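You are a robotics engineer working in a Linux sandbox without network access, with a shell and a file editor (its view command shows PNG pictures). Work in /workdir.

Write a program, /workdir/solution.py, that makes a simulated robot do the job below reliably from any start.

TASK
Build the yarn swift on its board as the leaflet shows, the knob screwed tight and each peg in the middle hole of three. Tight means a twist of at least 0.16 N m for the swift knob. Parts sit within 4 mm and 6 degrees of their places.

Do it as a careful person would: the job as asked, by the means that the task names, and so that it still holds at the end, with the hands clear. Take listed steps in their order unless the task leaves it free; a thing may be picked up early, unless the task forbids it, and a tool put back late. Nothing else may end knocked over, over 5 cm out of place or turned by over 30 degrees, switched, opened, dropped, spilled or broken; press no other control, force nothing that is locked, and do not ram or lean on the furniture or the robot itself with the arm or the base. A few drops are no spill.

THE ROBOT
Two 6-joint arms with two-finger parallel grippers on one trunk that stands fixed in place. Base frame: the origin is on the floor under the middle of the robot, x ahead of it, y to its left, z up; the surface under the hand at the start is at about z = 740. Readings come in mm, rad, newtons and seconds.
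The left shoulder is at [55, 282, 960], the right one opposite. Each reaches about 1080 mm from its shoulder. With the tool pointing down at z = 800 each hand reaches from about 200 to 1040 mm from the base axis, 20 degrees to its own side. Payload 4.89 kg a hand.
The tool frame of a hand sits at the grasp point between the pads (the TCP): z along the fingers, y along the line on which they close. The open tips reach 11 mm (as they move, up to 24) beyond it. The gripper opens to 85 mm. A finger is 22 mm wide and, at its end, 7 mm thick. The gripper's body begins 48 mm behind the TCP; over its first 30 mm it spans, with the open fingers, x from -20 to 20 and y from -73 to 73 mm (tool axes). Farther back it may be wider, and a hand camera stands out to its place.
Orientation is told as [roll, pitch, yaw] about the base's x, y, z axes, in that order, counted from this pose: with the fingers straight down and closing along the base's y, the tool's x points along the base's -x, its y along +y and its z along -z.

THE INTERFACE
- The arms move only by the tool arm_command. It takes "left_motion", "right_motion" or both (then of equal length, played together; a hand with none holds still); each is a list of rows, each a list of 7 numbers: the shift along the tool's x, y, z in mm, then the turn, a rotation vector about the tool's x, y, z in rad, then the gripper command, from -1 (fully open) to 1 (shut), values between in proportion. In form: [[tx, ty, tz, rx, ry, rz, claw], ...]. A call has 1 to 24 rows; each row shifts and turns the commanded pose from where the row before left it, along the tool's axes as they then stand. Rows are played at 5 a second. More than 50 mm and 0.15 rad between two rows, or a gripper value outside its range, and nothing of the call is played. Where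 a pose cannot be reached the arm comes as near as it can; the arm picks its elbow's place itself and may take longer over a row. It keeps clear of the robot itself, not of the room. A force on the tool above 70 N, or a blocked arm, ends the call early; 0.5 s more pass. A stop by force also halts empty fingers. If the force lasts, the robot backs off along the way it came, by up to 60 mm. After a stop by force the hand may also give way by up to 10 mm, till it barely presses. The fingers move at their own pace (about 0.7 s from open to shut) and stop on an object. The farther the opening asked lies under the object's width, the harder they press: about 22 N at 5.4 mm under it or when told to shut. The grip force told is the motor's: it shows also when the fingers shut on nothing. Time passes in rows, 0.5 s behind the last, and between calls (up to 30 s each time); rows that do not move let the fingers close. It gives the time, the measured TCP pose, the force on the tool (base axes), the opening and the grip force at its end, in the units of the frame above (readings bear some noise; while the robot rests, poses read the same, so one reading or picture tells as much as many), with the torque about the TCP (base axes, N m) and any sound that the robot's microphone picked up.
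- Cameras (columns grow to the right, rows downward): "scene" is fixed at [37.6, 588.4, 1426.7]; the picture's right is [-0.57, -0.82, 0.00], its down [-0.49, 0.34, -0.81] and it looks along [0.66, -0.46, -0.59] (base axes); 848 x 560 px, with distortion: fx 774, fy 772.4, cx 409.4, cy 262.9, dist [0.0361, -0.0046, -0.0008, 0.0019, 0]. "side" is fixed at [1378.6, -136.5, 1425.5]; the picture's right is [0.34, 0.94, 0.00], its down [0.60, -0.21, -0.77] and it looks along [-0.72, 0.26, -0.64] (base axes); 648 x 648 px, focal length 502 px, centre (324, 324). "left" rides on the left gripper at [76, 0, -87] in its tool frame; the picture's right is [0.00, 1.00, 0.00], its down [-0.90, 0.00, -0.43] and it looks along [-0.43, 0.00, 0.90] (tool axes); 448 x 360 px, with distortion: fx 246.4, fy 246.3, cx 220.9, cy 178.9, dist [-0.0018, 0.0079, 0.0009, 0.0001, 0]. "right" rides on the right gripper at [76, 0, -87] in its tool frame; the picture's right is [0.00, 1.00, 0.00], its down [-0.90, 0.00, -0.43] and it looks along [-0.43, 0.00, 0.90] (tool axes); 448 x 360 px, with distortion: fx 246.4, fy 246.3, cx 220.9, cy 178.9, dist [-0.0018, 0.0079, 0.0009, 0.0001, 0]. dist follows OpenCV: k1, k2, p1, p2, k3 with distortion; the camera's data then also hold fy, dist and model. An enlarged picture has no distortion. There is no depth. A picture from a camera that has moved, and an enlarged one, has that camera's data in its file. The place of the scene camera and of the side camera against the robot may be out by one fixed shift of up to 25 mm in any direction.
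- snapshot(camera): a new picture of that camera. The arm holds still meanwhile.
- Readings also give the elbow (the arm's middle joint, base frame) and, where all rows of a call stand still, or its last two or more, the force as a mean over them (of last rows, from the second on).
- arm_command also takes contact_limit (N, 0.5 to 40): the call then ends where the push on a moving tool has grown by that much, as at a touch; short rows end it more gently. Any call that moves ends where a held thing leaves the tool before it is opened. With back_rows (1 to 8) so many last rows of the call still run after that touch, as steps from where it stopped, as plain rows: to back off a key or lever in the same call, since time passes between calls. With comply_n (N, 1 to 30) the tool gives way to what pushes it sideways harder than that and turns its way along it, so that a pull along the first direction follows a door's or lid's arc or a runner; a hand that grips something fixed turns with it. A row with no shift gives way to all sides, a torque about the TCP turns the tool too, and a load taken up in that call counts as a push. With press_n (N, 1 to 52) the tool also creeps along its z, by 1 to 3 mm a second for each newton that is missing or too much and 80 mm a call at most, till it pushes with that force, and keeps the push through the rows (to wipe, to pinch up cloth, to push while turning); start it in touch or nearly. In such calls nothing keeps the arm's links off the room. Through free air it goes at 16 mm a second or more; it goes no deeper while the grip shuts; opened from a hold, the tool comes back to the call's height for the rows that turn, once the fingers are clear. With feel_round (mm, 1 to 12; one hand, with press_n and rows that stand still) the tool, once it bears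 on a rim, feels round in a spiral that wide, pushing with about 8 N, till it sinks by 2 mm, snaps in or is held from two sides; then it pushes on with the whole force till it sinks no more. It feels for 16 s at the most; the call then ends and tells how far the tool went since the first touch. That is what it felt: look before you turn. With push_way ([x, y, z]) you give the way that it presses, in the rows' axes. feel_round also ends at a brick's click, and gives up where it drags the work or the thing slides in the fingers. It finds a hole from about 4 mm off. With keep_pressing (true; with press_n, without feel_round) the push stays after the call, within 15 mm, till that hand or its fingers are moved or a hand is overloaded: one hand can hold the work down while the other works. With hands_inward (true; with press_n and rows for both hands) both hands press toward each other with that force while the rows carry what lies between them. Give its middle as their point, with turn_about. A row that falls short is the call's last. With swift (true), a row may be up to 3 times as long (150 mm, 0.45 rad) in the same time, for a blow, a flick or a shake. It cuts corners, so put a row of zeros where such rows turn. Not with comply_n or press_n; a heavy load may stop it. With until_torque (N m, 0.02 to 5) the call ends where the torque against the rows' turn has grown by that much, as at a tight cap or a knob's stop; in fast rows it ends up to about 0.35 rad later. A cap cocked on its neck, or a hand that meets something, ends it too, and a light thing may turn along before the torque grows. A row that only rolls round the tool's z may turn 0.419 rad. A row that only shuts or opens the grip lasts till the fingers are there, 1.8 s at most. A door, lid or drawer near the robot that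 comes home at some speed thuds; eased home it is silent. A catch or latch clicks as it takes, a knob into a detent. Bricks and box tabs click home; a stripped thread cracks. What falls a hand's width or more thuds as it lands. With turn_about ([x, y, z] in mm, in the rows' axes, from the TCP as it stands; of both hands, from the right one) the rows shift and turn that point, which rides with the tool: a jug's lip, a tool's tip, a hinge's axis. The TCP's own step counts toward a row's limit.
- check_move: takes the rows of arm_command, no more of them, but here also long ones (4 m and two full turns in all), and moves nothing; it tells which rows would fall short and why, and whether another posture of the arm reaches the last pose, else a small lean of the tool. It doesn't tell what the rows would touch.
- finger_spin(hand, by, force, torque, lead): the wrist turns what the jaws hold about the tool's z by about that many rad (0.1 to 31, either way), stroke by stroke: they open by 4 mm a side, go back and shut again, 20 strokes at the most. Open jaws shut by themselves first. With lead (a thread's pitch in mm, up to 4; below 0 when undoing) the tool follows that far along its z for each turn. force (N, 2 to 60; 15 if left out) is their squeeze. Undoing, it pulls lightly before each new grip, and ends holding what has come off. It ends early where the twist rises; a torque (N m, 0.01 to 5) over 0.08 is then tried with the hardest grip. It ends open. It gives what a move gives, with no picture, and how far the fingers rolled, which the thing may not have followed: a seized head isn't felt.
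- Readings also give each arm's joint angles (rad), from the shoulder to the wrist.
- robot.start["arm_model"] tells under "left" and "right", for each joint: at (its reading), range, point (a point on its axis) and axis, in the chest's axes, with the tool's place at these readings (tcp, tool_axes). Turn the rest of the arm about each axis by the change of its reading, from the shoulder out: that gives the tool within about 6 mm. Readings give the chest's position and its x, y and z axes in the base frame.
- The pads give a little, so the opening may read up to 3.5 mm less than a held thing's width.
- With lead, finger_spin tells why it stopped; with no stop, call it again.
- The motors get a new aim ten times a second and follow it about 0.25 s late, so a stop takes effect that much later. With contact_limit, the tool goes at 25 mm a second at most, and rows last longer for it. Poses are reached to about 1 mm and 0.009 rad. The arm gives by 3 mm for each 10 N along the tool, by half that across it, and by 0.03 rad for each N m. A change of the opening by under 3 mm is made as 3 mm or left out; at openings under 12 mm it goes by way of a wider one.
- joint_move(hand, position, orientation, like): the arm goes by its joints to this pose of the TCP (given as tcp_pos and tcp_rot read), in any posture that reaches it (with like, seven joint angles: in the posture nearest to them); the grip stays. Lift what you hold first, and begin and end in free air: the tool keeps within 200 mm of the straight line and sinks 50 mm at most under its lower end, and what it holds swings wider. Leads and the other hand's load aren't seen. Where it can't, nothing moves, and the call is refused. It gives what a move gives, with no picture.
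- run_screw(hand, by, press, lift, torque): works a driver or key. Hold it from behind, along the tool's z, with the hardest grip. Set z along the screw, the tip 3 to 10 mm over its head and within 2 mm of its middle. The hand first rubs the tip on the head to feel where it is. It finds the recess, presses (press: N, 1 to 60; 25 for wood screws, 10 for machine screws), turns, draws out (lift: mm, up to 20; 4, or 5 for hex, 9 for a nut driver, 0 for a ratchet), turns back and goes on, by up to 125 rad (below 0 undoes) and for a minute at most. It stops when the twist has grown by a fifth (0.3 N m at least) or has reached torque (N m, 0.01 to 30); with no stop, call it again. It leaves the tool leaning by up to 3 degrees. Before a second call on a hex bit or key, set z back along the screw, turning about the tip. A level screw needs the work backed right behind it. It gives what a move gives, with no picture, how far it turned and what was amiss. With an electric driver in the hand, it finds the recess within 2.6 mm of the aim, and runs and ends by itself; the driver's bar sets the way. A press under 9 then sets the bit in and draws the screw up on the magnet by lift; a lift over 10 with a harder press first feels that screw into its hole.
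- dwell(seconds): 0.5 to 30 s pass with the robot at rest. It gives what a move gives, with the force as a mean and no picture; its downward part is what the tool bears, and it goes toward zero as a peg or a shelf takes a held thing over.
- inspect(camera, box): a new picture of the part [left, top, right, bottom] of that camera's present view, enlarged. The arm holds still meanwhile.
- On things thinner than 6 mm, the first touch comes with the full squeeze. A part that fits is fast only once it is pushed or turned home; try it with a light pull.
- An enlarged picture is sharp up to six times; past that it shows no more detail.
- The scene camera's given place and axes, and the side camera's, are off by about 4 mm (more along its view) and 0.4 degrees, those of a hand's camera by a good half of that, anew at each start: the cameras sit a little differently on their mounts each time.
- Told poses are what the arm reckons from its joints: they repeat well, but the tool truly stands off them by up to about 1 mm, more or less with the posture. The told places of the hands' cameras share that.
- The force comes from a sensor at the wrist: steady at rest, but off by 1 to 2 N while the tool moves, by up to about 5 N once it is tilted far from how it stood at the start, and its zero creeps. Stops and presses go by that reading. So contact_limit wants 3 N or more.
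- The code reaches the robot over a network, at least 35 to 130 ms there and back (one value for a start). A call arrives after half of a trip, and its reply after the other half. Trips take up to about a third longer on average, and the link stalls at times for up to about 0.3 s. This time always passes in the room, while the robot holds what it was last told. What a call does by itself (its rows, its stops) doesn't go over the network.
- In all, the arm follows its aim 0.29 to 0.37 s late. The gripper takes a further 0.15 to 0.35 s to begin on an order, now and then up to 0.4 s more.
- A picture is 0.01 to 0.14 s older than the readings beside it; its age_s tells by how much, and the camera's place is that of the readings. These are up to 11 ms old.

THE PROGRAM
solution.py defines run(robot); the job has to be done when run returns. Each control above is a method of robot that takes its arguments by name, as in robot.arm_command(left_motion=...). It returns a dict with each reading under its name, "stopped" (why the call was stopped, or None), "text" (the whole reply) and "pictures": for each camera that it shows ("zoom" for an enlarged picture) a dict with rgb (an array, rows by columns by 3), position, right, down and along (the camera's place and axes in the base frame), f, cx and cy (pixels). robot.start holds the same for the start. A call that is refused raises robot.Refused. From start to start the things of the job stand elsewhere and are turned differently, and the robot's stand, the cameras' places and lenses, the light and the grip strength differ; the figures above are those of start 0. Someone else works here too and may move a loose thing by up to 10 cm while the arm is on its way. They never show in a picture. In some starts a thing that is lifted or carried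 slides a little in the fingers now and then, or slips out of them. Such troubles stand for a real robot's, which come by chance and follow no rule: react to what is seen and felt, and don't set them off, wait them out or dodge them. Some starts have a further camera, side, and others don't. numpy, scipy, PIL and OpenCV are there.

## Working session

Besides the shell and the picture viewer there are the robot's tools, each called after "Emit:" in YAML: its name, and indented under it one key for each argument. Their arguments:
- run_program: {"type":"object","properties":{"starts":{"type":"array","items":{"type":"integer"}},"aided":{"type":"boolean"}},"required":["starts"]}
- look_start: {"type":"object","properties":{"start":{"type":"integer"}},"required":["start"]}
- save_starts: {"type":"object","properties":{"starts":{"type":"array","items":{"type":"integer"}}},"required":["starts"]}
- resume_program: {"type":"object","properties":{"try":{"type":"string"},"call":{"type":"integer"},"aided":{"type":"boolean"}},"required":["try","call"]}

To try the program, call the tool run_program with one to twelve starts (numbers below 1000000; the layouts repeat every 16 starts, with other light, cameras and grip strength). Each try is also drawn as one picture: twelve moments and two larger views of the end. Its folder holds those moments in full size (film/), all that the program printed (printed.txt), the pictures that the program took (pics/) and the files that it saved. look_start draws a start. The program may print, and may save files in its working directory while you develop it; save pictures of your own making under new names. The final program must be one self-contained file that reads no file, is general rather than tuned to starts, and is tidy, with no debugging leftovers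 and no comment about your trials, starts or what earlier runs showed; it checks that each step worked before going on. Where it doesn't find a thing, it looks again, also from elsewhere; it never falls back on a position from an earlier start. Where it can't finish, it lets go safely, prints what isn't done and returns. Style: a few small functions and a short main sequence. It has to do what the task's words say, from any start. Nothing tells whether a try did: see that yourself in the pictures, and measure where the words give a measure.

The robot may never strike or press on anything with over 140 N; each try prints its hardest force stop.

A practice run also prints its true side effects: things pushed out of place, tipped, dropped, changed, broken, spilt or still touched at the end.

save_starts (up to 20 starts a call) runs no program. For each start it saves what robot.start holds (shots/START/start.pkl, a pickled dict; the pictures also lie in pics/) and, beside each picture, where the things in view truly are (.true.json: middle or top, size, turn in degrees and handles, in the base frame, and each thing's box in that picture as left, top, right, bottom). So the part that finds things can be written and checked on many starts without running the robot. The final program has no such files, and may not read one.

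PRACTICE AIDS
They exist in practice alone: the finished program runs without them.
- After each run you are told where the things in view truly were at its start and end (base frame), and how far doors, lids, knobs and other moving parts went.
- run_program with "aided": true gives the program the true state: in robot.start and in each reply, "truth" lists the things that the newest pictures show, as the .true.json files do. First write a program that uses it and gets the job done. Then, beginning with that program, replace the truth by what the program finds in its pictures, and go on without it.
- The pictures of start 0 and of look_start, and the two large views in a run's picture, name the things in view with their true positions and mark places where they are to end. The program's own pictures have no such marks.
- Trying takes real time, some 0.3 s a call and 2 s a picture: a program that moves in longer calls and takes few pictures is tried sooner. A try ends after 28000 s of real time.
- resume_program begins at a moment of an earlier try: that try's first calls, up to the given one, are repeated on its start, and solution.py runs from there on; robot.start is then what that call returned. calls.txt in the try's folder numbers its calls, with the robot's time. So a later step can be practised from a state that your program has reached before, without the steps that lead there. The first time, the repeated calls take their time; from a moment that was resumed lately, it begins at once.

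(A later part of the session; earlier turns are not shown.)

```bash
cd /workdir && sed -n 900,1329p solution.py
```

```text
def fit_round(kind, hints, view):
    """The pose and score of a round part near the hints; it may lie on something else."""
    flat = best_fit(kind.solids, hints, view, enough=0.97, reach=7, slack=(8, 8, 1, 5, 5, 5))
    if flat[1] > 0.95:
        return flat
    free = best_fit(kind.solids, [flat[0], *hints], view, enough=0.95, axes=view.camera[:3, :3], **LOOSELY)
    return free if free[1] > flat[1] + 0.05 else flat


def fit_arm(kind, hints, view):
    """The pose, to the nearest face, and score of an arm near the hints; it may have rolled over or lean."""
    def evidence(result):
        return (result[1] - 0.5) * outline(kind.solids, result[0], view.eye, view.shows)[3].sum()

    rolled = [shift(z=5 * (roll % 180 > 0)) @ hint @ turn(X, roll) for hint in hints[:4] for roll in (0, 90, 270)]
    best = max((fit(kind.solids, guess, view, reach=7, slack=(8, 8, 1, 1, 1, 5)) for guess in rolled), key=evidence)
    wood = view.read(view.rgb, carry(best[0], np.linspace(-ARM_END, ARM_END, 30)[None]))
    if kind.solids[0].tint != max('pale', 'dark', key=lambda tint: likeness(wood, tint).mean()):
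        return best[0], 0.0
    for stage in range(3):
        pose, score = best
        if score > 0.92 and abs(pose[2, 2]) > 0.9 or not shows_enough(kind, pose, view):
            break
        guesses = [pose @ shift(x) for x in (-40, -20, 20, 40)] if stage == 1 else look_alikes(pose, view.eye)
        free = max((fit(kind.solids, guess @ turn(X, roll), view, axes=view.camera[:3, :3], **LOOSELY)
                    for guess in guesses for roll in (0, 90, 180, 270)), key=evidence)
        best = free if evidence(free) > 1.1 * evidence(best) else best
    pose, score = best
    pose = max(pose, pose @ turn(X, 180), key=lambda pose: notch_shows(kind, pose, view) + 0.05 * pose[2, 2])
    return pose @ turn(X, 45 - (np.degrees(np.arctan2(pose[2, 1], pose[2, 2])) + 45) % 90), score


def shows_enough(kind, pose, view):
    seen, whole = (len(outline(kind.solids, pose, view.eye, shows)[0]) for shows in (view.shows, None))
    return seen > whole / 2 and (kind.round or view.shows(carry(pose, [ARM_END, -ARM_END]) + 9 * Z).all())


def examine(bench, hand, kind, hints):
    """A part's pose from an enlarged picture, and a score for how far that can be trusted."""
    view = hand.look(np.vstack([carry(pose, kind.points) for pose in hints]), bench.screens())
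    pose, score = (fit_round if kind.round else fit_arm)(kind, hints, view)
    middle = carry(pose, kind.points[abs(kind.points[:, 0]) < 25])
    clearance = middle[:, 2].min() - bench.ground().under(middle)[:, 2].min()
    if any(angle(pose[:3, 3] - view.eye, (bench.swift @ seat)[:3, 3] - view.eye) < 1.5 for seat in kind.filled):
        return pose, 0.0
    return pose, score * (1 if -6 < clearance < 85 and shows_enough(kind, pose, view) else LIKELY)


def distinct(sightings, least):
    """The poses of the sightings that score this much, the best first and no part twice."""
    poses = []
    for pose, score in sorted(sightings, key=lambda sighting: -sighting[1]):
        if score > least and all(distance(pose, other) > 12 for other in poses):
            poses.append(pose)
    return poses


def spot(bench, hand, view, kind, sightings):
    """Add to the sightings the parts of this kind that the view seems to show."""
    ground = bench.ground().under(carry(bench.board, grid((-340, 340), (-500, 500), 3)))
    rests = kind.rests(24) if kind.round else [rest for rest in kind.rests(3) if rest[2, 2] > 0.5]
    results = search(kind.solids, rests, ground[ground[:, 2] < bench.board[2, 3] + 50], view)
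    hints = [pose for pose in kind.loose if view.shows(pose[None, :3, 3]).all()]
    hints += [pose for score, pose in sorted(results, key=lambda result: -result[0]) if score > 0.15]
    if kind is bench.empty_seats()[0]:
        hints.insert(0, bench.swift @ kind.seats[0])
    tried = distinct(sightings, SURE)
    for hint in hints:
        sure = len(distinct(sightings, SURE))
        if sure >= len(kind.seats) or len(tried) > sure + 3:
            break
        if all(distance(hint, pose) > 2 * kind.width for pose in tried):
            tried.append(hint)
            near = [pose for pose in hints if distance(hint, pose) < 2 * kind.width]
            sightings.append(examine(bench, hand, kind, near[:18]))


def survey(bench):
    """Look from one place after another, and closer where in doubt, till every loose part has been seen."""
    sightings, doubts, visited = {kind: [] for kind in bench.empty_seats()}, [], []

    def missing():
        return [kind for kind in sightings if len(distinct(sightings[kind], SURE)) < len(kind.seats)]

    for _ in range(2 * len(VIEWPOINTS)):
        visited += doubts[:1]
        hand = bench.visit(doubts[0]) if doubts else bench.next_viewpoint()
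        view = hand.look(None, bench.screens())
        if not bench.kinds[1].seats and not doubts:
            sight_swift(bench, view, 90)
            view.screens[1:] = bench.screens()
        for kind in missing():
            spot(bench, hand, view, kind, sightings[kind])
        if not missing():
            break
        doubts = [pose for kind in missing() for pose in distinct(sightings[kind], POSSIBLE)[:len(kind.seats)]
                  if all(distance(pose, other) > 30 for other in visited + distinct(sightings[kind], SURE))]
    for kind in sightings:
        kind.loose = distinct(sightings[kind], LIKELY)[:len(kind.seats)]


# ---------------------------------------------------------------- handling parts

PRESS = 8
SNUG, TIGHT = 0.1, 0.22
LAST_BIT = 32


def swivel(pose, centre, degrees):
    """Poses that take the tool round an upright axis."""
    return [shift(*centre) @ turn(Z, part) @ shift(*-centre) @ pose
            for part in np.linspace(0, degrees, int(abs(degrees) / 8.2) + 2)[1:]]


def squeeze(hand, kind):
    hand.jaws(0)
    if not min(kind.widths) - 3 < hand.width < kind.width + 6:
        hand.jaws(kind.opening)
        raise Trouble(f'the jaws missed the {kind.name}')


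def release(hand, opening):
    hand.jaws(opening)
    hand.load = None
    hand.glide(hand.pose @ shift(z=-STAND_OFF))


def reach(bench, hand, kind, stance, grip):
    """Look at a part from just behind the grip, and bring the open jaws round it. Gives its pose."""
    hand.jaws(kind.opening)
    bench.travel(hand, stance @ grip @ shift(z=-STAND_OFF))
    seen = sight(bench, hand, kind, stance, () if kind.round else (20, -20, 40, -40))
    stance = moved_onto(seen, stance, 2 if kind.round else 0)
    hand.glide(stance @ grip @ shift(z=-STAND_OFF + 15))
    if hand.play([stance @ grip], stride=5, contact_limit=6):
        if distance(hand.pose, stance @ grip) > 3:
            raise Trouble(f'the fingers met something on their way to the {kind.name}')
        hand.move(shift(z=1.5) @ hand.pose)
    return stance


def take(bench, kind, plan):
    """Grip a part, and lift it unless it comes from the other hand."""
    hand, giver = plan.hand, bench.other(plan.hand)
    bench.tried_grips.append(plan.start @ plan.grip)
    stance = reach(bench, hand, kind, plan.start, plan.grip)
    squeeze(hand, kind)
    kind.loose = [pose for pose in kind.loose if distance(pose, plan.start) > 1]
    hand.load, hand.held = kind, inverse(plan.grip)
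    hand.held[[0, 2], 3] = (inverse(hand.pose) @ stance)[[0, 2], 3]
    if giver.load:
        release(giver, kind.opening)
    else:
        hand.lift(kind.entry + HOVER)
    excess = hand.width - kind.widths[0 if abs(plan.grip[1, 1]) > 0.5 else 1]
    if not -2.5 < excess < (2.5 if kind.round else 1):
        raise Trouble(f'the {kind.name} is not held squarely')


def sight_load(hand, view):
    """Bring the held part's pose in the fingers up to date."""
    held, kind = hand.pose @ hand.held, hand.load
    guesses = [shift(z=-slide) @ hand.pose @ turn(Y, pitch) @ hand.held
               for slide in (0, 5, 10) for pitch in (0, 6, -6, 14, -14)]
    held, score = best_fit(kind.solids, guesses, view, enough=0.75 if kind.round else 0.87, reach=3,
                           slack=(2, 0.3, 2, 0.5, 2, 0.5), axes=hand.pose[:3, :3])
    if score < 0.5:
        raise Trouble(f'the {kind.name} is not seen in the fingers')
    hand.held = inverse(hand.pose) @ held


def aim(bench, hand):
    """Look at the held part and the swift. Gives the tool pose that puts the one in its seat on the other."""
    kind = hand.load
    seat = (bench.swift @ kind.seats[0])[:3, 3]
    around = carry(bench.swift, np.vstack([solid.points for solid in bench.built]))
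    around = around[np.linalg.norm(around - seat, axis=1) < 90]
    view = hand.look(np.vstack([around, carry(hand.pose @ hand.held, kind.points)]), bench.screens())
    sight_load(hand, view)
    view.screens[1:] = bench.screens()
    sight_swift(bench, view, 12)
    seat = levelled(bench.swift @ kind.seats[0], (bench.swift @ kind.seats[0])[2, 3])
    return kind.nearest_stance(seat, hand.pose @ hand.held) @ inverse(hand.held)


def line_up(bench, hand):
    """Bring the held part to just over its seat. Gives the tool's height with the part in the seat."""
    kind = hand.load
    for share in (1, 0.6, 0.6, 0.6):
        seated = aim(bench, hand)
        over, foot = shift(z=kind.entry + 3) @ seated, carry(hand.held, kind.points[:, 2].min() * Z)
        gap = carry(over, foot) - carry(hand.pose, foot)
        if np.degrees(np.linalg.norm(spin_of(inverse(hand.pose) @ over))) > 0.8:
            hand.move(over, stride=8)
        elif np.linalg.norm(gap * (1, 1, 0.2)) > 0.5:
            hand.move(shift(*share * gap) @ hand.pose, stride=8)
        else:
            break
    return seated[2, 3]


def insert(bench, hand):
    """Lower the held part into its seat, stirring it lightly where it catches, and see that it went in."""
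    height = line_up(bench, hand)
    for radius in (0, 0.7, 1.2, 1.8):
        if radius:
            circle = [carry(turn(Z, way), (radius, 0, -0.5)) for way in range(0, 361, 45)]
            hand.move(*(shift(*step) @ hand.pose for step in [*circle, (0, 0, -0.5)]))
        hand.play([shift(z=height + 0.3 - hand.pose[2, 3]) @ hand.pose], stride=2, contact_limit=5)
        if hand.pose[2, 3] < height + 2.5 or not hand.holding():
            break
    if distance(hand.pose, aim(bench, hand)) > 3.5:
        raise Trouble(f'the {hand.load.name} did not go in')


def put(bench, hand, goal):
    """Take the held part to its seat, put it in and let go."""
    kind = hand.load
    hover = shift(z=kind.entry + HOVER) @ goal @ inverse(hand.held)
    bench.travel(hand, hover)
    for tries_left in (3, 2, 1, 0):
        try:
            insert(bench, hand)
            break
        except Trouble:
            if not tries_left or not hand.holding():
                raise
            hand.lift(hover[2, 3] - hand.pose[2, 3])
    release(hand, kind.opening)
    kind.loose.append(sight(bench, hand, kind, bench.swift @ kind.seats[0]))


def set_down(bench, hand, goal):
    """Lower the held part to a free place till it touches, and let go."""
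    kind = hand.load
    bench.travel(hand, shift(z=HOVER) @ goal @ inverse(hand.held))
    hand.play([shift(z=-HOVER - 1) @ hand.pose], stride=2, contact_limit=4)
    release(hand, kind.opening)
    kind.loose.append(goal)


def put_aside(bench, hand):
    kind = hand.load
    places = np.vstack([kind.stances(place) for place in free_places(bench, kind)])
    set_down(bench, hand, places[effort(hand, places @ inverse(hand.held), kind).argmin()])


def turn_over(bench, kind, plan):
    """Pass the held arm from hand to hand till it is held from its top, and set it down."""
    while meeting := choose_meeting(bench, kind, plan.hand, plan.grip):
        bench.travel(plan.hand, meeting.goal @ plan.grip)
        take(bench, kind, meeting)
        plan = meeting
    put_aside(bench, plan.hand)


def drag(bench, kind, pose):
    """Press the shut fingertips lightly on a part that can't be gripped, and slide it into the open."""
    step = choose_slide(bench, kind, pose)
    hand, tool = choose_touch(bench, kind, pose, step)
    hand.jaws(0)
    bench.travel(hand, shift(z=HOVER) @ tool)
    if hand.play([shift(z=-HOVER) @ tool], stride=2, contact_limit=4):
        hand.play([shift(*step) @ hand.pose], stride=3, press_n=5, push_way=(-hand.pose[2, :3]).tolist())
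    hand.lift(2 * HOVER)
    hand.jaws(kind.opening)


def turn_cross(bench, heading=0):
    """Spin the cross till it stands at this heading on the board."""
    cross = Kind('cross', bench.built, [], 0, [28], [(80, 0, 41), (-80, 0, 41)])
    for _ in range(8):
        hand = bench.next_viewpoint()
        sight_swift(bench, hand.look(carry(bench.swift, cross.points), bench.screens()), 90)
        spin = np.clip(bench.spin_to(heading), -25, 25)
        if abs(spin) < (4 if heading else 0.7):
            return
        ways = holds(bench, cross, bench.swift, itertools.product(bench.hands, range(len(cross.grips))))
        if not ways:
            break
        (hand, number), (_, stance) = min(ways.items(), key=lambda way: way[1][0] + cross.weakness[way[0][1]])
        stance = reach(bench, hand, cross, stance, cross.grips[number])
        squeeze(hand, cross)
        hand.move(*swivel(hand.pose, stance[:3, 3], spin), stride=3)
        bench.swift = bench.swift @ turn(Z, spin)
        release(hand, cross.opening)
    raise Trouble('the cross does not stand as it should')


def make_room(bench, kind):
    """Get at a part that is not seen or can't be gripped: spin the cross off it, or else slide it out."""
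    x, y, _ = carry(inverse(bench.board), kind.loose[0][:3, 3]) if kind.loose else X
    heading = np.degrees(np.arctan2(y, x)) % 90 - 45
    if bench.kinds[2].filled and np.hypot(x, y) < 290 and abs(bench.spin_to(heading)) > 8:
        turn_cross(bench, heading)
    elif kind.loose:
        drag(bench, kind, kind.loose[0])
    else:
        raise Trouble(f'no {kind.name} is seen')


def best_stroke(bench, kind, pose):
    """The hand, grip and first stance from which the knob can be turned farthest, and how far that is."""
    stances = np.array([pose @ turn(Z, -spin) for spin in range(0, 720, 6)])
    relief, strokes = bench.relief(), []
    for hand, grip in itertools.product(bench.hands, kind.grips[kind.depths == 13]):
        if angle(grip[:3, 2], -Z) < 30:
            costs = effort(hand, stances @ grip, kind)
            free = [cost < np.inf and relief.headroom(hand.body(tool, kind.opening)) > 2
                    for tool, cost in zip(stances @ grip, costs)]
            runs = [list(run) for clear, run in itertools.groupby(range(len(free)), free.__getitem__) if clear]
            strokes += [(len(run) - 10 * costs[run].mean(), hand, grip, stances[run[0]], 6 * len(run) - 6)
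                        for run in runs if len(run) > 10]
    if not strokes:
        raise Trouble('no hand can turn the knob')
    return max(strokes, key=lambda stroke: stroke[0])[1:]


def wind(hand, centre, span):
    """Turn the gripped knob by span at most: briskly while it runs free, then bit by bit. Tells if it is tight."""
    slack = hand.twist
    hand.move(*swivel(hand.pose, centre, -4))
    if hand.twist - slack < SNUG:
        if hand.play(swivel(hand.pose, centre, LAST_BIT - span), until_torque=SNUG):
            hand.move(shift(z=-PRESS) @ hand.pose, stride=3)
        elif hand.twist - slack < SNUG:
            return False
    for _ in range(4, LAST_BIT, 4):
        before = hand.twist
        hand.move(*swivel(hand.pose, centre, -4))
        if min(before, hand.twist) - slack > TIGHT:
            return True
    return False


def tighten(bench, kind):
    """Screw the knob down till it is tight, pressing the base to the board so that it can't turn along."""
    hand, grip, stance, span = best_stroke(bench, kind, bench.swift @ KNOB_HOME)
    rise = kind.loose[0][2, 3] - stance[2, 3]
    knob = reach(bench, hand, kind, shift(z=rise) @ stance, shift(z=-rise) @ grip)
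    start = hand.pose
    for _ in range(3600 // (span - LAST_BIT)):
        squeeze(hand, kind)
        hand.move(shift(z=-PRESS) @ hand.pose, stride=3)
        tight = wind(hand, knob[:3, 3], span)
        hand.move(shift(z=PRESS - 1) @ hand.pose, stride=3)
        if tight:
            release(hand, kind.opening)
            return sight(bench, hand, kind, bench.swift @ KNOB_HOME)
        hand.jaws(kind.opening)
        hand.glide(start)
    raise Trouble('the knob does not get tight')


def is_seated(bench, kind, pose):
    seat = bench.swift @ kind.seats[0]
    x, y, z = pose[:3, 3] - seat[:3, 3]
    sunk = seat[2, 3] - (bench.swift @ KNOB_HOME)[2, 3] if kind.solids is KNOB else 0
    return np.hypot(x, y) < 5 and -4 - sunk < z < 4 and angle(pose[:3, 2], Z) < 8


def install(bench, kind):
    """Get one part of this kind into the next empty seat, by way of the board if it lies awkwardly."""
    for _ in range(6):
        for pose in kind.loose:
            if is_seated(bench, kind, pose):
                return bench.build_in(kind, tighten(bench, kind) if kind.solids is KNOB else pose)
        plan = kind.loose and choose(bench, kind)
        if not plan:
            make_room(bench, kind)
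        else:
            take(bench, kind, plan)
            if plan.goal is None:
                turn_over(bench, kind, plan)
            elif not is_seated(bench, kind, plan.goal):
                set_down(bench, plan.hand, plan.goal)
            else:
                put(bench, plan.hand, plan.goal)
                continue
        survey(bench)
    raise Trouble(f'the {kind.name} is not in its place')


# ---------------------------------------------------------------- the job

def free_hands(bench):
    """Draw empty hands back, and set down what a hand still holds."""
    for hand in bench.hands:
        if not hand.holding() and distance(hand.pose, hand.home) > 30:
            release(hand, hand.opening or hand.width + 16)
    for hand in bench.hands:
        if hand.load:
            hand.lift(hand.load.entry + HOVER)
            put_aside(bench, hand)


def park(bench):
    free_hands(bench)
    for hand in bench.hands:
        bench.travel(hand, hand.home)


def persist(bench, step, *args):
    """Do a step; after a mishap free the hands, look round afresh and try again."""
    for attempt in range(8):
        try:
            if attempt:
                free_hands(bench)
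                if args:
                    survey(bench)
            return step(bench, *args)
        except (Trouble, bench.hands[0].robot.Refused) as trouble:
            print(f'Mishap: {trouble}.')
    raise Trouble('too many mishaps')


def run(robot):
    bench = Bench(robot)
    try:
        for step in (calibrate, find_board, survey):
            persist(bench, step)
        for kind in bench.empty_seats():
            persist(bench, install, kind)
        persist(bench, turn_cross)
        print('The yarn swift is built.')
    except Trouble:
        print('Not done:', ', '.join(kind.name for kind in bench.empty_seats()) or 'squaring the cross')
    with contextlib.suppress(Trouble):
        persist(bench, park)
```

Emit:
run_program:
  starts: [8007,8008,8009,8010,8011,9015,9016,9017,9018,9019,8000,8013]
  aided: false

```text
start 8007: the program ran to its end; ended at 547 s after 272 calls; force stops 0; side effects: none; picture: runs/039_start8007/film.png
truly, at the start (base frame, mm): bearing washer middle [870.0, 151.0, 757.0], turned -169.0 degrees; pale swift arm middle [735.0, -40.0, 761.0], turned -90.0 degrees; dark swift arm middle [675.0, -40.0, 761.0], turned -90.0 degrees; swift peg middle [785.0, 230.0, 797.0], turned -90.0 degrees; swift peg middle [855.0, 230.0, 797.0], turned -90.0 degrees; swift peg middle [785.0, -310.0, 797.0], turned -90.0 degrees; swift peg middle [855.0, -310.0, 797.0], turned -90.0 degrees; swift knob middle [947.0, -254.0, 768.0], turned -154.0 degrees
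truly, at the end (base frame, mm): bearing washer middle [856.0, -40.0, 779.0], turned -168.0 degrees; pale swift arm middle [856.0, -41.0, 793.0], turned -90.0 degrees; dark swift arm middle [856.0, -41.0, 793.0], turned 180.0 degrees; swift peg middle [857.0, 109.0, 829.0], turned -94.0 degrees; swift peg middle [706.0, -40.0, 829.0], turned -124.0 degrees; swift peg middle [1006.0, -42.0, 829.0], turned -78.0 degrees; swift peg middle [855.0, -191.0, 829.0], turned -81.0 degrees; swift knob middle [856.0, -40.0, 819.0], turned -123.0 degrees
The yarn swift is built.

start 8008: the program ran to its end; ended at 533 s after 273 calls; force stops 0; side effects: none; picture: runs/039_start8008/film.png
truly, at the start (base frame, mm): bearing washer middle [797.0, 279.0, 757.0], turned -121.0 degrees; pale swift arm middle [735.0, 110.0, 761.0], turned -90.0 degrees; dark swift arm middle [675.0, 110.0, 761.0], turned -90.0 degrees; swift peg middle [785.0, 380.0, 797.0], turned -90.0 degrees; swift peg middle [855.0, 380.0, 797.0], turned -90.0 degrees; swift peg middle [785.0, -160.0, 797.0], turned -90.0 degrees; swift peg middle [855.0, -160.0, 797.0], turned -90.0 degrees; swift knob middle [995.0, -65.0, 756.0], turned 117.0 degrees; swift board middle [805.0, 110.0, 755.0], turned -90.0 degrees; swift base middle [855.0, 110.0, 783.0], turned -90.0 degrees
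truly, at the end (base frame, mm): bearing washer middle [856.0, 110.0, 779.0], turned -160.0 degrees; pale swift arm middle [857.0, 110.0, 793.0], turned -90.0 degrees; dark swift arm middle [857.0, 110.0, 793.0], turned 1.0 degrees; swift peg middle [1007.0, 111.0, 829.0], turned -106.0 degrees; swift peg middle [856.0, 260.0, 829.0], turned -108.0 degrees; swift peg middle [858.0, -41.0, 829.0], turned -82.0 degrees; swift peg middle [707.0, 109.0, 829.0], turned -70.0 degrees; swift knob middle [857.0, 110.0, 819.0], turned 146.0 degrees
The yarn swift is built.

start 8009: the program ran to its end; ended at 552 s after 283 calls; force stops 0; side effects: none; picture: runs/039_start8009/film.png
truly, at the start (base frame, mm): bearing washer middle [757.0, 262.0, 757.0], turned 140.0 degrees; pale swift arm middle [685.0, 110.0, 761.0], turned -90.0 degrees; dark swift arm middle [625.0, 110.0, 761.0], turned -90.0 degrees; swift peg middle [735.0, 380.0, 797.0], turned -90.0 degrees; swift peg middle [805.0, 380.0, 797.0], turned -90.0 degrees; swift peg middle [735.0, -160.0, 797.0], turned -90.0 degrees; swift peg middle [805.0, -160.0, 797.0], turned -90.0 degrees; swift knob middle [890.0, -74.0, 768.0], turned 61.0 degrees; swift board middle [755.0, 110.0, 755.0], turned -90.0 degrees
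truly, at the end (base frame, mm): bearing washer middle [806.0, 109.0, 779.0], turned 123.0 degrees; pale swift arm middle [806.0, 109.0, 793.0], turned -90.0 degrees; dark swift arm middle [806.0, 109.0, 793.0], turned -1.0 degrees; swift peg middle [956.0, 107.0, 829.0], turned -109.0 degrees; swift peg middle [807.0, 259.0, 829.0], turned -97.0 degrees; swift peg middle [806.0, -41.0, 829.0], turned -84.0 degrees; swift peg middle [656.0, 111.0, 829.0], turned -63.0 degrees; swift knob middle [806.0, 109.0, 819.0], turned 92.0 degrees
The yarn swift is built.

start 8010: the program ran to its end; ended at 574 s after 284 calls; force stops 0; side effects: none; picture: runs/039_start8010/film.png
truly, at the start (base frame, mm): bearing washer middle [761.0, 53.0, 757.0], turned 121.0 degrees; pale swift arm middle [685.0, -90.0, 761.0], turned -90.0 degrees; dark swift arm middle [625.0, -90.0, 761.0], turned -90.0 degrees; swift peg middle [735.0, 180.0, 797.0], turned -90.0 degrees; swift peg middle [805.0, 180.0, 797.0], turned -90.0 degrees; swift peg middle [735.0, -360.0, 797.0], turned -90.0 degrees; swift peg middle [805.0, -360.0, 797.0], turned -90.0 degrees; swift knob middle [873.0, -311.0, 768.0], turned -168.0 degrees; swift board middle [755.0, -90.0, 755.0], turned -90.0 degrees; swift base middle [805.0, -90.0, 783.0], turned -90.0 degrees
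truly, at the end (base frame, mm): bearing washer middle [806.0, -92.0, 779.0], turned 99.0 degrees; pale swift arm middle [806.0, -92.0, 793.0], turned -90.0 degrees; dark swift arm middle [806.0, -92.0, 793.0], turned 180.0 degrees; swift peg middle [807.0, 58.0, 829.0], turned -99.0 degrees; swift peg middle [656.0, -91.0, 829.0], turned -115.0 degrees; swift peg middle [956.0, -93.0, 829.0], turned -68.0 degrees; swift peg middle [805.0, -242.0, 829.0], turned -85.0 degrees; swift knob middle [806.0, -92.0, 819.0], turned -140.0 degrees; orange t-shirt middle [731.0, 528.0, 772.0], its own corners (two of the hem, then the upper outer ends) [[735.0, 449.0, 741.0], [727.0, 521.0, 741.0], [829.0, 577.0, 741.0], [654.0, 473.0, 741.0]], the middle of its top edge [753.0, 612.0, 745.0], 20% lying open
The yarn swift is built.

start 8011: the program ran to its end; ended at 634 s after 301 calls; force stops 0; side effects: none; picture: runs/039_start8011/film.png
truly, at the start (base frame, mm): bearing washer middle [703.0, 240.0, 757.0], turned 111.0 degrees; pale swift arm middle [635.0, 110.0, 761.0], turned -90.0 degrees; dark swift arm middle [575.0, 110.0, 761.0], turned -90.0 degrees; swift peg middle [685.0, 380.0, 797.0], turned -90.0 degrees; swift peg middle [755.0, 380.0, 797.0], turned -90.0 degrees; swift peg middle [685.0, -160.0, 797.0], turned -90.0 degrees; swift peg middle [755.0, -160.0, 797.0], turned -90.0 degrees; swift knob middle [960.0, -25.0, 756.0], turned -159.0 degrees; swift board middle [705.0, 110.0, 755.0], turned -90.0 degrees; swift base middle [755.0, 110.0, 783.0], turned -90.0 degrees
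truly, at the end (base frame, mm): bearing washer middle [755.0, 110.0, 779.0], turned 52.0 degrees; pale swift arm middle [755.0, 110.0, 793.0], turned -91.0 degrees; dark swift arm middle [755.0, 110.0, 793.0], turned 0.0 degrees; swift peg middle [905.0, 110.0, 829.0], turned -109.0 degrees; swift peg middle [758.0, 260.0, 829.0], turned -103.0 degrees; swift peg middle [605.0, 111.0, 829.0], turned -113.0 degrees; swift peg middle [752.0, -40.0, 829.0], turned -83.0 degrees; swift knob middle [755.0, 110.0, 819.0], turned 92.0 degrees
The yarn swift is built.

start 9015: the program ran to its end; ended at 596 s after 283 calls; force stops 0; side effects: none; picture: runs/039_start9015/film.png
truly, at the start (base frame, mm): bearing washer middle [870.0, 151.0, 757.0], turned -169.0 degrees; pale swift arm middle [735.0, -40.0, 761.0], turned -90.0 degrees; dark swift arm middle [675.0, -40.0, 761.0], turned -90.0 degrees; swift peg middle [785.0, 230.0, 797.0], turned -90.0 degrees; swift peg middle [855.0, 230.0, 797.0], turned -90.0 degrees; swift peg middle [785.0, -310.0, 797.0], turned -90.0 degrees; swift peg middle [855.0, -310.0, 797.0], turned -90.0 degrees; swift knob middle [947.0, -254.0, 768.0], turned -154.0 degrees; swift board middle [805.0, -40.0, 755.0], turned -90.0 degrees
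truly, at the end (base frame, mm): bearing washer middle [856.0, -39.0, 779.0], turned -171.0 degrees; pale swift arm middle [856.0, -40.0, 793.0], turned -91.0 degrees; dark swift arm middle [856.0, -40.0, 793.0], turned -179.0 degrees; swift peg middle [857.0, 111.0, 829.0], turned -104.0 degrees; swift peg middle [706.0, -41.0, 829.0], turned -107.0 degrees; swift peg middle [1005.0, -38.0, 829.0], turned -75.0 degrees; swift peg middle [854.0, -189.0, 829.0], turned -78.0 degrees; swift knob middle [856.0, -40.0, 819.0], turned -126.0 degrees
The yarn swift is built.

start 9016: the program ran to its end; ended at 567 s after 269 calls; force stops 0; side effects: none; picture: runs/039_start9016/film.png
truly, at the start (base frame, mm): bearing washer middle [797.0, 279.0, 757.0], turned -121.0 degrees; pale swift arm middle [735.0, 110.0, 761.0], turned -90.0 degrees; dark swift arm middle [675.0, 110.0, 761.0], turned -90.0 degrees; swift peg middle [785.0, 380.0, 797.0], turned -90.0 degrees; swift peg middle [855.0, 380.0, 797.0], turned -90.0 degrees; swift peg middle [785.0, -160.0, 797.0], turned -90.0 degrees; swift peg middle [855.0, -160.0, 797.0], turned -90.0 degrees; swift knob middle [995.0, -65.0, 756.0], turned 117.0 degrees; swift board middle [805.0, 110.0, 755.0], turned -90.0 degrees; swift base middle [855.0, 110.0, 783.0], turned -90.0 degrees
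truly, at the end (base frame, mm): bearing washer middle [857.0, 111.0, 779.0], turned -177.0 degrees; pale swift arm middle [857.0, 111.0, 793.0], turned -90.0 degrees; dark swift arm middle [857.0, 111.0, 793.0], turned 0.0 degrees; swift peg middle [1007.0, 110.0, 829.0], turned -112.0 degrees; swift peg middle [858.0, 261.0, 829.0], turned -103.0 degrees; swift peg middle [856.0, -39.0, 829.0], turned -81.0 degrees; swift peg middle [707.0, 111.0, 829.0], turned -68.0 degrees; swift knob middle [857.0, 110.0, 819.0], turned 116.0 degrees
The yarn swift is built.

start 9017: the program ran to its end; ended at 811 s after 410 calls; force stops 0; side effects: none; picture: runs/039_start9017/film.png
truly, at the start (base frame, mm): bearing washer middle [757.0, 262.0, 757.0], turned 140.0 degrees; pale swift arm middle [685.0, 110.0, 761.0], turned -90.0 degrees; dark swift arm middle [625.0, 110.0, 761.0], turned -90.0 degrees; swift peg middle [735.0, 380.0, 797.0], turned -90.0 degrees; swift peg middle [805.0, 380.0, 797.0], turned -90.0 degrees; swift peg middle [735.0, -160.0, 797.0], turned -90.0 degrees; swift peg middle [805.0, -160.0, 797.0], turned -90.0 degrees; swift knob middle [890.0, -74.0, 768.0], turned 61.0 degrees; orange t-shirt middle [731.0, 728.0, 772.0], its own corners (two of the hem, then the upper outer ends) [[736.0, 649.0, 741.0], [727.0, 721.0, 741.0], [829.0, 777.0, 741.0], [654.0, 673.0, 741.0]], the middle of its top edge [753.0, 812.0, 745.0], 20% lying open
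truly, at the end (base frame, mm): bearing washer middle [807.0, 111.0, 779.0], turned 124.0 degrees; pale swift arm middle [807.0, 111.0, 793.0], turned -89.0 degrees; dark swift arm middle [807.0, 111.0, 793.0], turned 0.0 degrees; swift peg middle [957.0, 111.0, 829.0], turned -120.0 degrees; swift peg middle [656.0, 110.0, 829.0], turned 121.0 degrees; swift peg middle [803.0, 261.0, 829.0], turned -52.0 degrees; swift peg middle [810.0, -39.0, 829.0], turned -86.0 degrees; swift knob middle [807.0, 111.0, 819.0], turned 96.0 degrees
Mishap: stopped in row 20 (left hand): the held thing left the tool.
The yarn swift is built.

start 9018: the program ran to its end; ended at 640 s after 328 calls; force stops 0; side effects: none; picture: runs/039_start9018/film.png
truly, at the start (base frame, mm): bearing washer middle [761.0, 53.0, 757.0], turned 121.0 degrees; pale swift arm middle [685.0, -90.0, 761.0], turned -90.0 degrees; dark swift arm middle [625.0, -90.0, 761.0], turned -90.0 degrees; swift peg middle [735.0, 180.0, 797.0], turned -90.0 degrees; swift peg middle [805.0, 180.0, 797.0], turned -90.0 degrees; swift peg middle [735.0, -360.0, 797.0], turned -90.0 degrees; swift peg middle [805.0, -360.0, 797.0], turned -90.0 degrees; swift knob middle [873.0, -311.0, 768.0], turned -168.0 degrees; swift board middle [755.0, -90.0, 755.0], turned -90.0 degrees; swift base middle [805.0, -90.0, 783.0], turned -90.0 degrees; orange t-shirt middle [731.0, 528.0, 772.0], its own corners (two of the hem, then the upper outer ends) [[735.0, 449.0, 741.0], [727.0, 521.0, 741.0], [829.0, 577.0, 741.0], [654.0, 473.0, 741.0]], the middle of its top edge [753.0, 612.0, 745.0], 20% lying open
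truly, at the end (base frame, mm): bearing washer middle [805.0, -92.0, 779.0], turned -162.0 degrees; pale swift arm middle [805.0, -92.0, 793.0], turned -90.0 degrees; dark swift arm middle [805.0, -92.0, 793.0], turned -180.0 degrees; swift peg middle [805.0, 59.0, 829.0], turned -97.0 degrees; swift peg middle [655.0, -92.0, 829.0], turned -113.0 degrees; swift peg middle [955.0, -91.0, 829.0], turned -72.0 degrees; swift peg middle [805.0, -242.0, 829.0], turned -78.0 degrees; swift knob middle [805.0, -92.0, 819.0], turned -139.0 degrees; orange t-shirt middle [731.0, 528.0, 772.0], its own corners (two of the hem, then the upper outer ends) [[735.0, 449.0, 741.0], [727.0, 521.0, 741.0], [829.0, 577.0, 741.0], [654.0, 473.0, 741.0]], the middle of its top edge [753.0, 612.0, 745.0], 20% lying open
Mishap: stopped in row 8 (right hand): the held thing left the tool.
The yarn swift is built.

start 9019: the program ran to its end; ended at 631 s after 300 calls; force stops 0; side effects: none; picture: runs/039_start9019/film.png
truly, at the start (base frame, mm): bearing washer middle [703.0, 240.0, 757.0], turned 111.0 degrees; pale swift arm middle [635.0, 110.0, 761.0], turned -90.0 degrees; dark swift arm middle [575.0, 110.0, 761.0], turned -90.0 degrees; swift peg middle [685.0, 380.0, 797.0], turned -90.0 degrees; swift peg middle [755.0, 380.0, 797.0], turned -90.0 degrees; swift peg middle [685.0, -160.0, 797.0], turned -90.0 degrees; swift peg middle [755.0, -160.0, 797.0], turned -90.0 degrees; swift knob middle [960.0, -25.0, 756.0], turned -159.0 degrees; yellow tea towel middle [913.0, -392.0, 748.0], its own corners [[761.0, -347.0, 741.0], [763.0, -478.0, 741.0], [808.0, -437.0, 745.0], [974.0, -284.0, 741.0]], 35% lying open; swift base middle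 [755.0, 110.0, 783.0], turned -90.0 degrees; swift board middle [705.0, 110.0, 755.0], turned -90.0 degrees; orange t-shirt middle [681.0, 728.0, 772.0], its own corners (two of the hem, then the upper outer ends) [[686.0, 649.0, 741.0], [677.0, 721.0, 741.0], [779.0, 777.0, 741.0], [604.0, 673.0, 741.0]], the middle of its top edge [703.0, 812.0, 745.0], 20% lying open
truly, at the end (base frame, mm): bearing washer middle [755.0, 112.0, 779.0], turned 80.0 degrees; pale swift arm middle [755.0, 111.0, 793.0], turned -91.0 degrees; dark swift arm middle [755.0, 112.0, 793.0], turned 0.0 degrees; swift peg middle [905.0, 112.0, 829.0], turned -105.0 degrees; swift peg middle [757.0, 262.0, 829.0], turned -91.0 degrees; swift peg middle [753.0, -39.0, 829.0], turned -144.0 degrees; swift peg middle [605.0, 111.0, 829.0], turned -66.0 degrees; swift knob middle [755.0, 111.0, 819.0], turned 145.0 degrees
The yarn swift is built.

start 8000: the program ran to its end; ended at 669 s after 317 calls; force stops 0; side effects: none; picture: runs/039_start8000/film.png
truly, at the start (base frame, mm): bearing washer middle [720.0, 219.0, 757.0], turned -146.0 degrees; pale swift arm middle [635.0, 10.0, 761.0], turned -90.0 degrees; dark swift arm middle [549.0, 54.0, 761.0], turned -94.0 degrees; swift peg middle [685.0, 280.0, 797.0], turned -90.0 degrees; swift peg middle [755.0, 280.0, 797.0], turned -90.0 degrees; swift peg middle [685.0, -260.0, 797.0], turned -90.0 degrees; swift peg middle [755.0, -260.0, 797.0], turned -90.0 degrees; swift knob middle [944.0, -202.0, 755.0], turned 121.0 degrees; orange t-shirt middle [681.0, 628.0, 772.0], its own corners (two of the hem, then the upper outer ends) [[686.0, 549.0, 741.0], [677.0, 621.0, 741.0], [779.0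, 677.0, 741.0], [604.0, 573.0, 741.0]], the middle of its top edge [703.0, 712.0, 745.0], 20% lying open; swift board middle [705.0, 10.0, 755.0], turned -90.0 degrees; swift base middle [755.0, 10.0, 783.0], turned -90.0 degrees; leaflet middle [1019.0, 355.0, 873.0], turned -81.0 degrees
truly, at the end (base frame, mm): bearing washer middle [755.0, 8.0, 779.0], turned 129.0 degrees; pale swift arm middle [755.0, 7.0, 793.0], turned -90.0 degrees; dark swift arm middle [755.0, 8.0, 793.0], turned 0.0 degrees; swift peg middle [905.0, 8.0, 829.0], turned -103.0 degrees; swift peg middle [755.0, 158.0, 829.0], turned -97.0 degrees; swift peg middle [756.0, -143.0, 829.0], turned -84.0 degrees; swift peg middle [605.0, 7.0, 829.0], turned -56.0 degrees; swift knob middle [755.0, 8.0, 819.0], turned 176.0 degrees
The yarn swift is built.

start 8013: the program ran to its end; ended at 616 s after 312 calls; force stops 0; side effects: none; picture: runs/039_start8013/film.png
truly, at the start (base frame, mm): bearing washer middle [724.0, 94.0, 757.0], turned -38.0 degrees; pale swift arm middle [585.0, -40.0, 761.0], turned -90.0 degrees; dark swift arm middle [525.0, -40.0, 761.0], turned -90.0 degrees; swift peg middle [635.0, 230.0, 797.0], turned -90.0 degrees; swift peg middle [705.0, 230.0, 797.0], turned -90.0 degrees; swift peg middle [635.0, -310.0, 797.0], turned -90.0 degrees; swift peg middle [705.0, -310.0, 797.0], turned -90.0 degrees; swift knob middle [807.0, -180.0, 768.0], turned -34.0 degrees; orange t-shirt middle [631.0, 578.0, 772.0], its own corners (two of the hem, then the upper outer ends) [[636.0, 499.0, 741.0], [627.0, 571.0, 741.0], [729.0, 627.0, 741.0], [554.0, 523.0, 741.0]], the middle of its top edge [653.0, 662.0, 745.0], 20%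 lying open; swift base middle [705.0, -40.0, 783.0], turned -90.0 degrees; swift board middle [655.0, -40.0, 755.0], turned -90.0 degrees; leaflet middle [1029.0, 217.0, 873.0], turned -103.0 degrees
truly, at the end (base frame, mm): bearing washer middle [705.0, -40.0, 779.0], turned -58.0 degrees; pale swift arm middle [706.0, -39.0, 793.0], turned -89.0 degrees; dark swift arm middle [705.0, -40.0, 793.0], turned 1.0 degrees; swift peg middle [704.0, 110.0, 829.0], turned -98.0 degrees; swift peg middle [555.0, -41.0, 829.0], turned -116.0 degrees; swift peg middle [855.0, -38.0, 829.0], turned -74.0 degrees; swift peg middle [707.0, -190.0, 829.0], turned -68.0 degrees; swift knob middle [706.0, -40.0, 819.0], turned -14.0 degrees; orange t-shirt middle [631.0, 578.0, 772.0], its own corners (two of the hem, then the upper outer ends) [[636.0, 499.0, 741.0], [627.0, 571.0, 741.0], [729.0, 627.0, 741.0], [554.0, 523.0, 741.0]], the middle of its top edge [653.0, 662.0, 745.0], 20% lying open
Mishap: stopped in row 11 (right hand): the held thing left the tool.
The yarn swift is built.
```

View /workdir/runs/039_start9017/film.png

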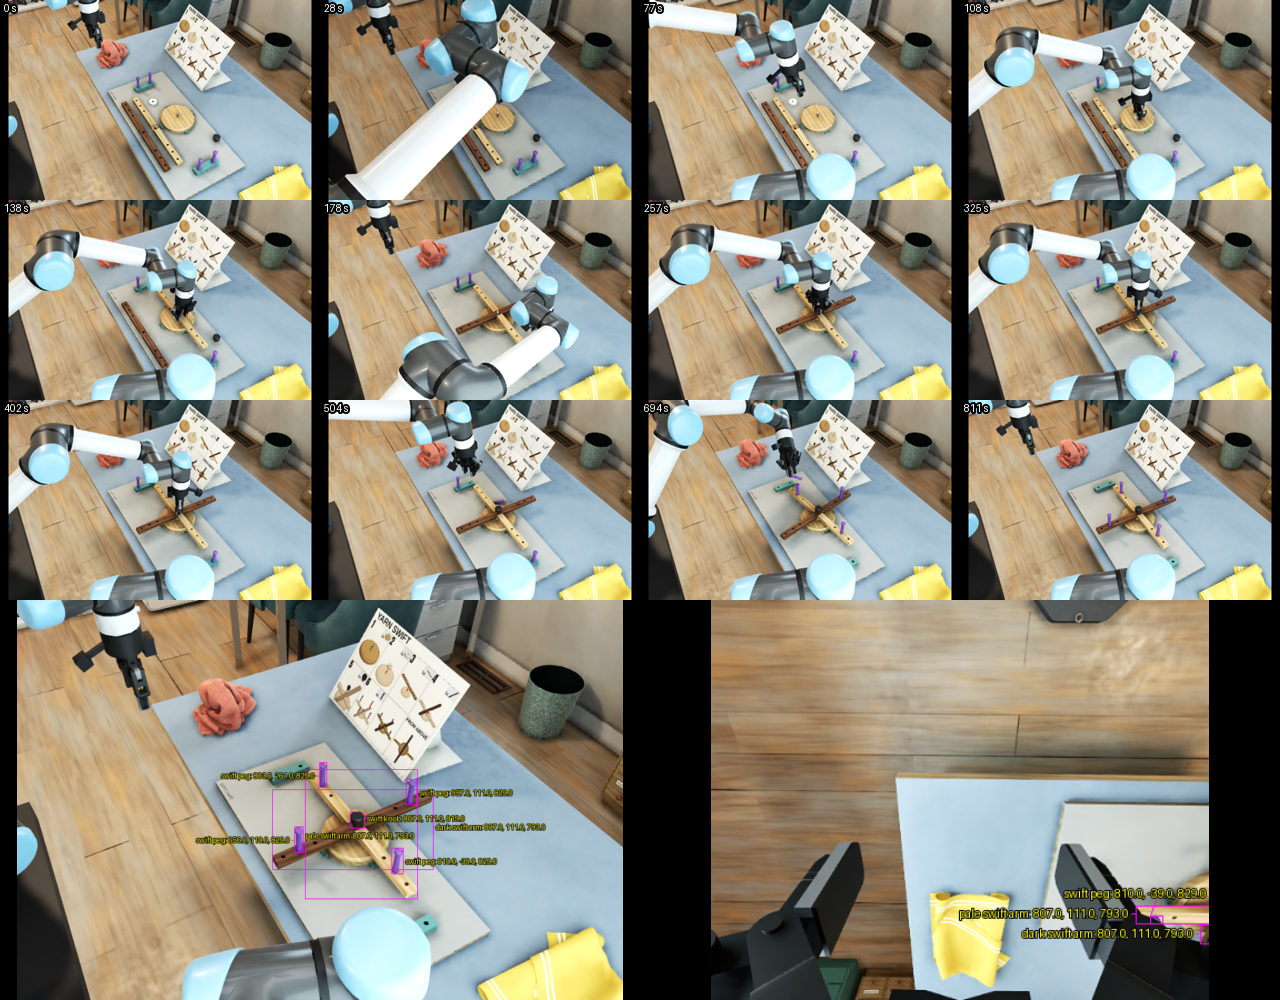

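View /workdir/runs/039_start9018/film.png

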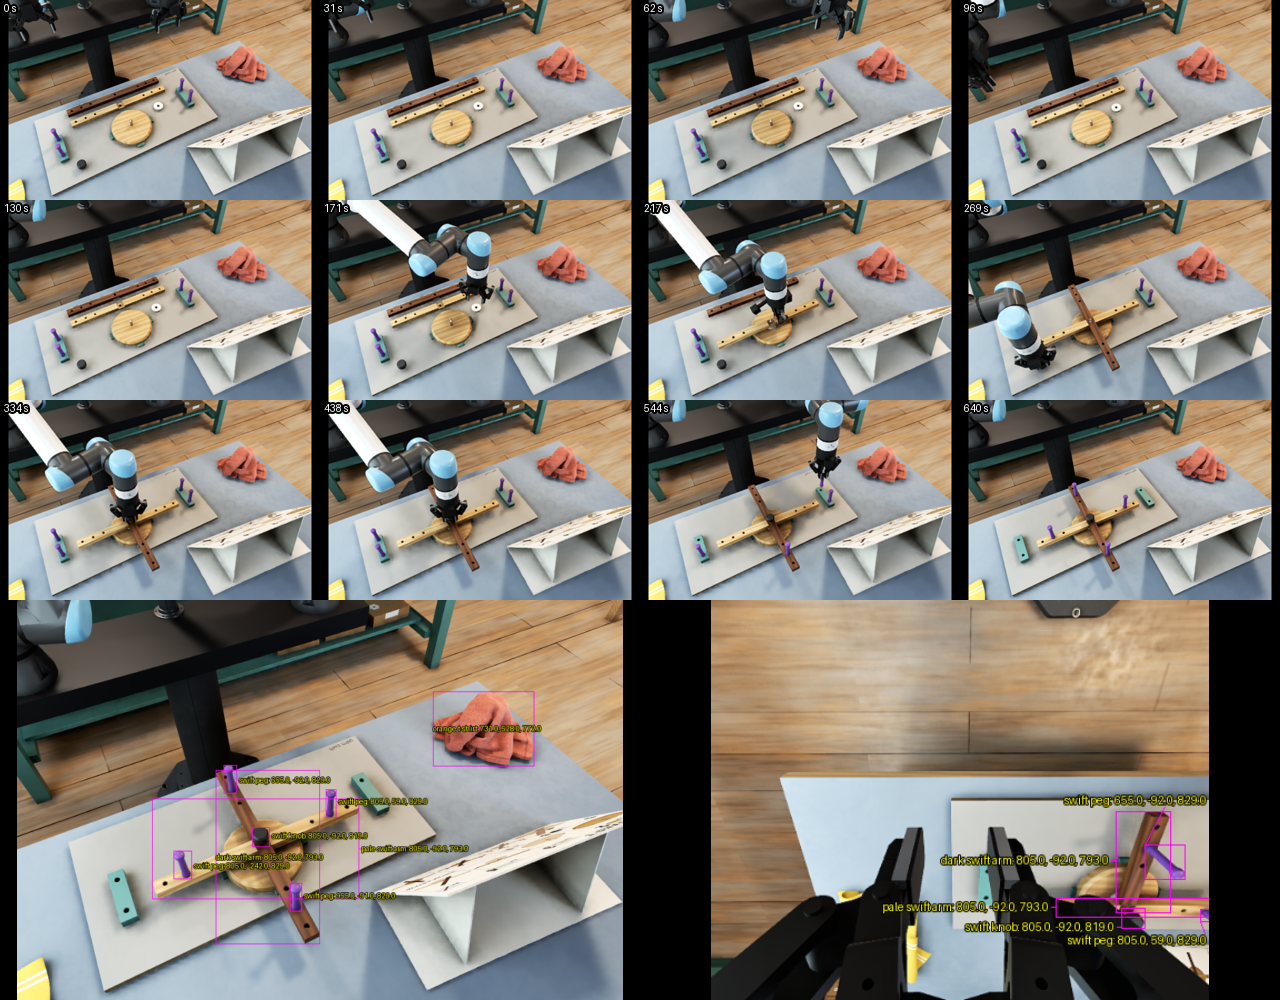

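View /workdir/runs/039_start8013/film.png

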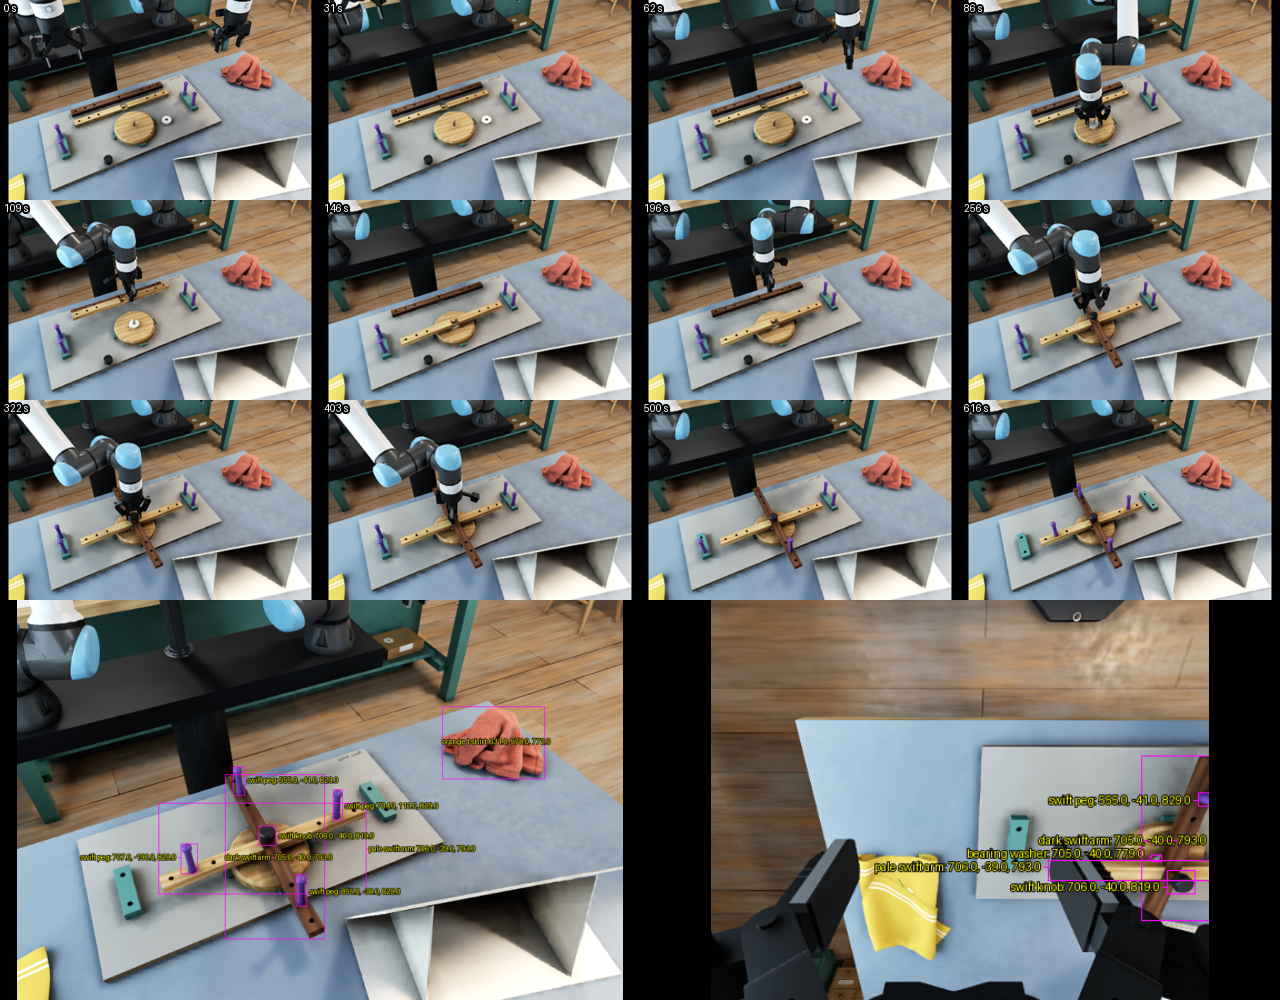

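```bash
cd /workdir && cmp final.py solution.py && cmp runs/039_start8013/solution.py solution.py && echo same; head -5 runs/039_start9017/calls.txt | cut -c1-220; for s in 9017 9018 8013; do echo == $s; grep -n -i "left the tool\|stopped" runs/039_start$s/calls.txt | cut -c1-220 | head -20; done
```

```text
same
1 0.1 s inspect
2 0.3 s inspect
3 3.0 s arm_command
4 6.5 s arm_command
5 7.6 s arm_command
== 9017
== 9018
== 8013
```

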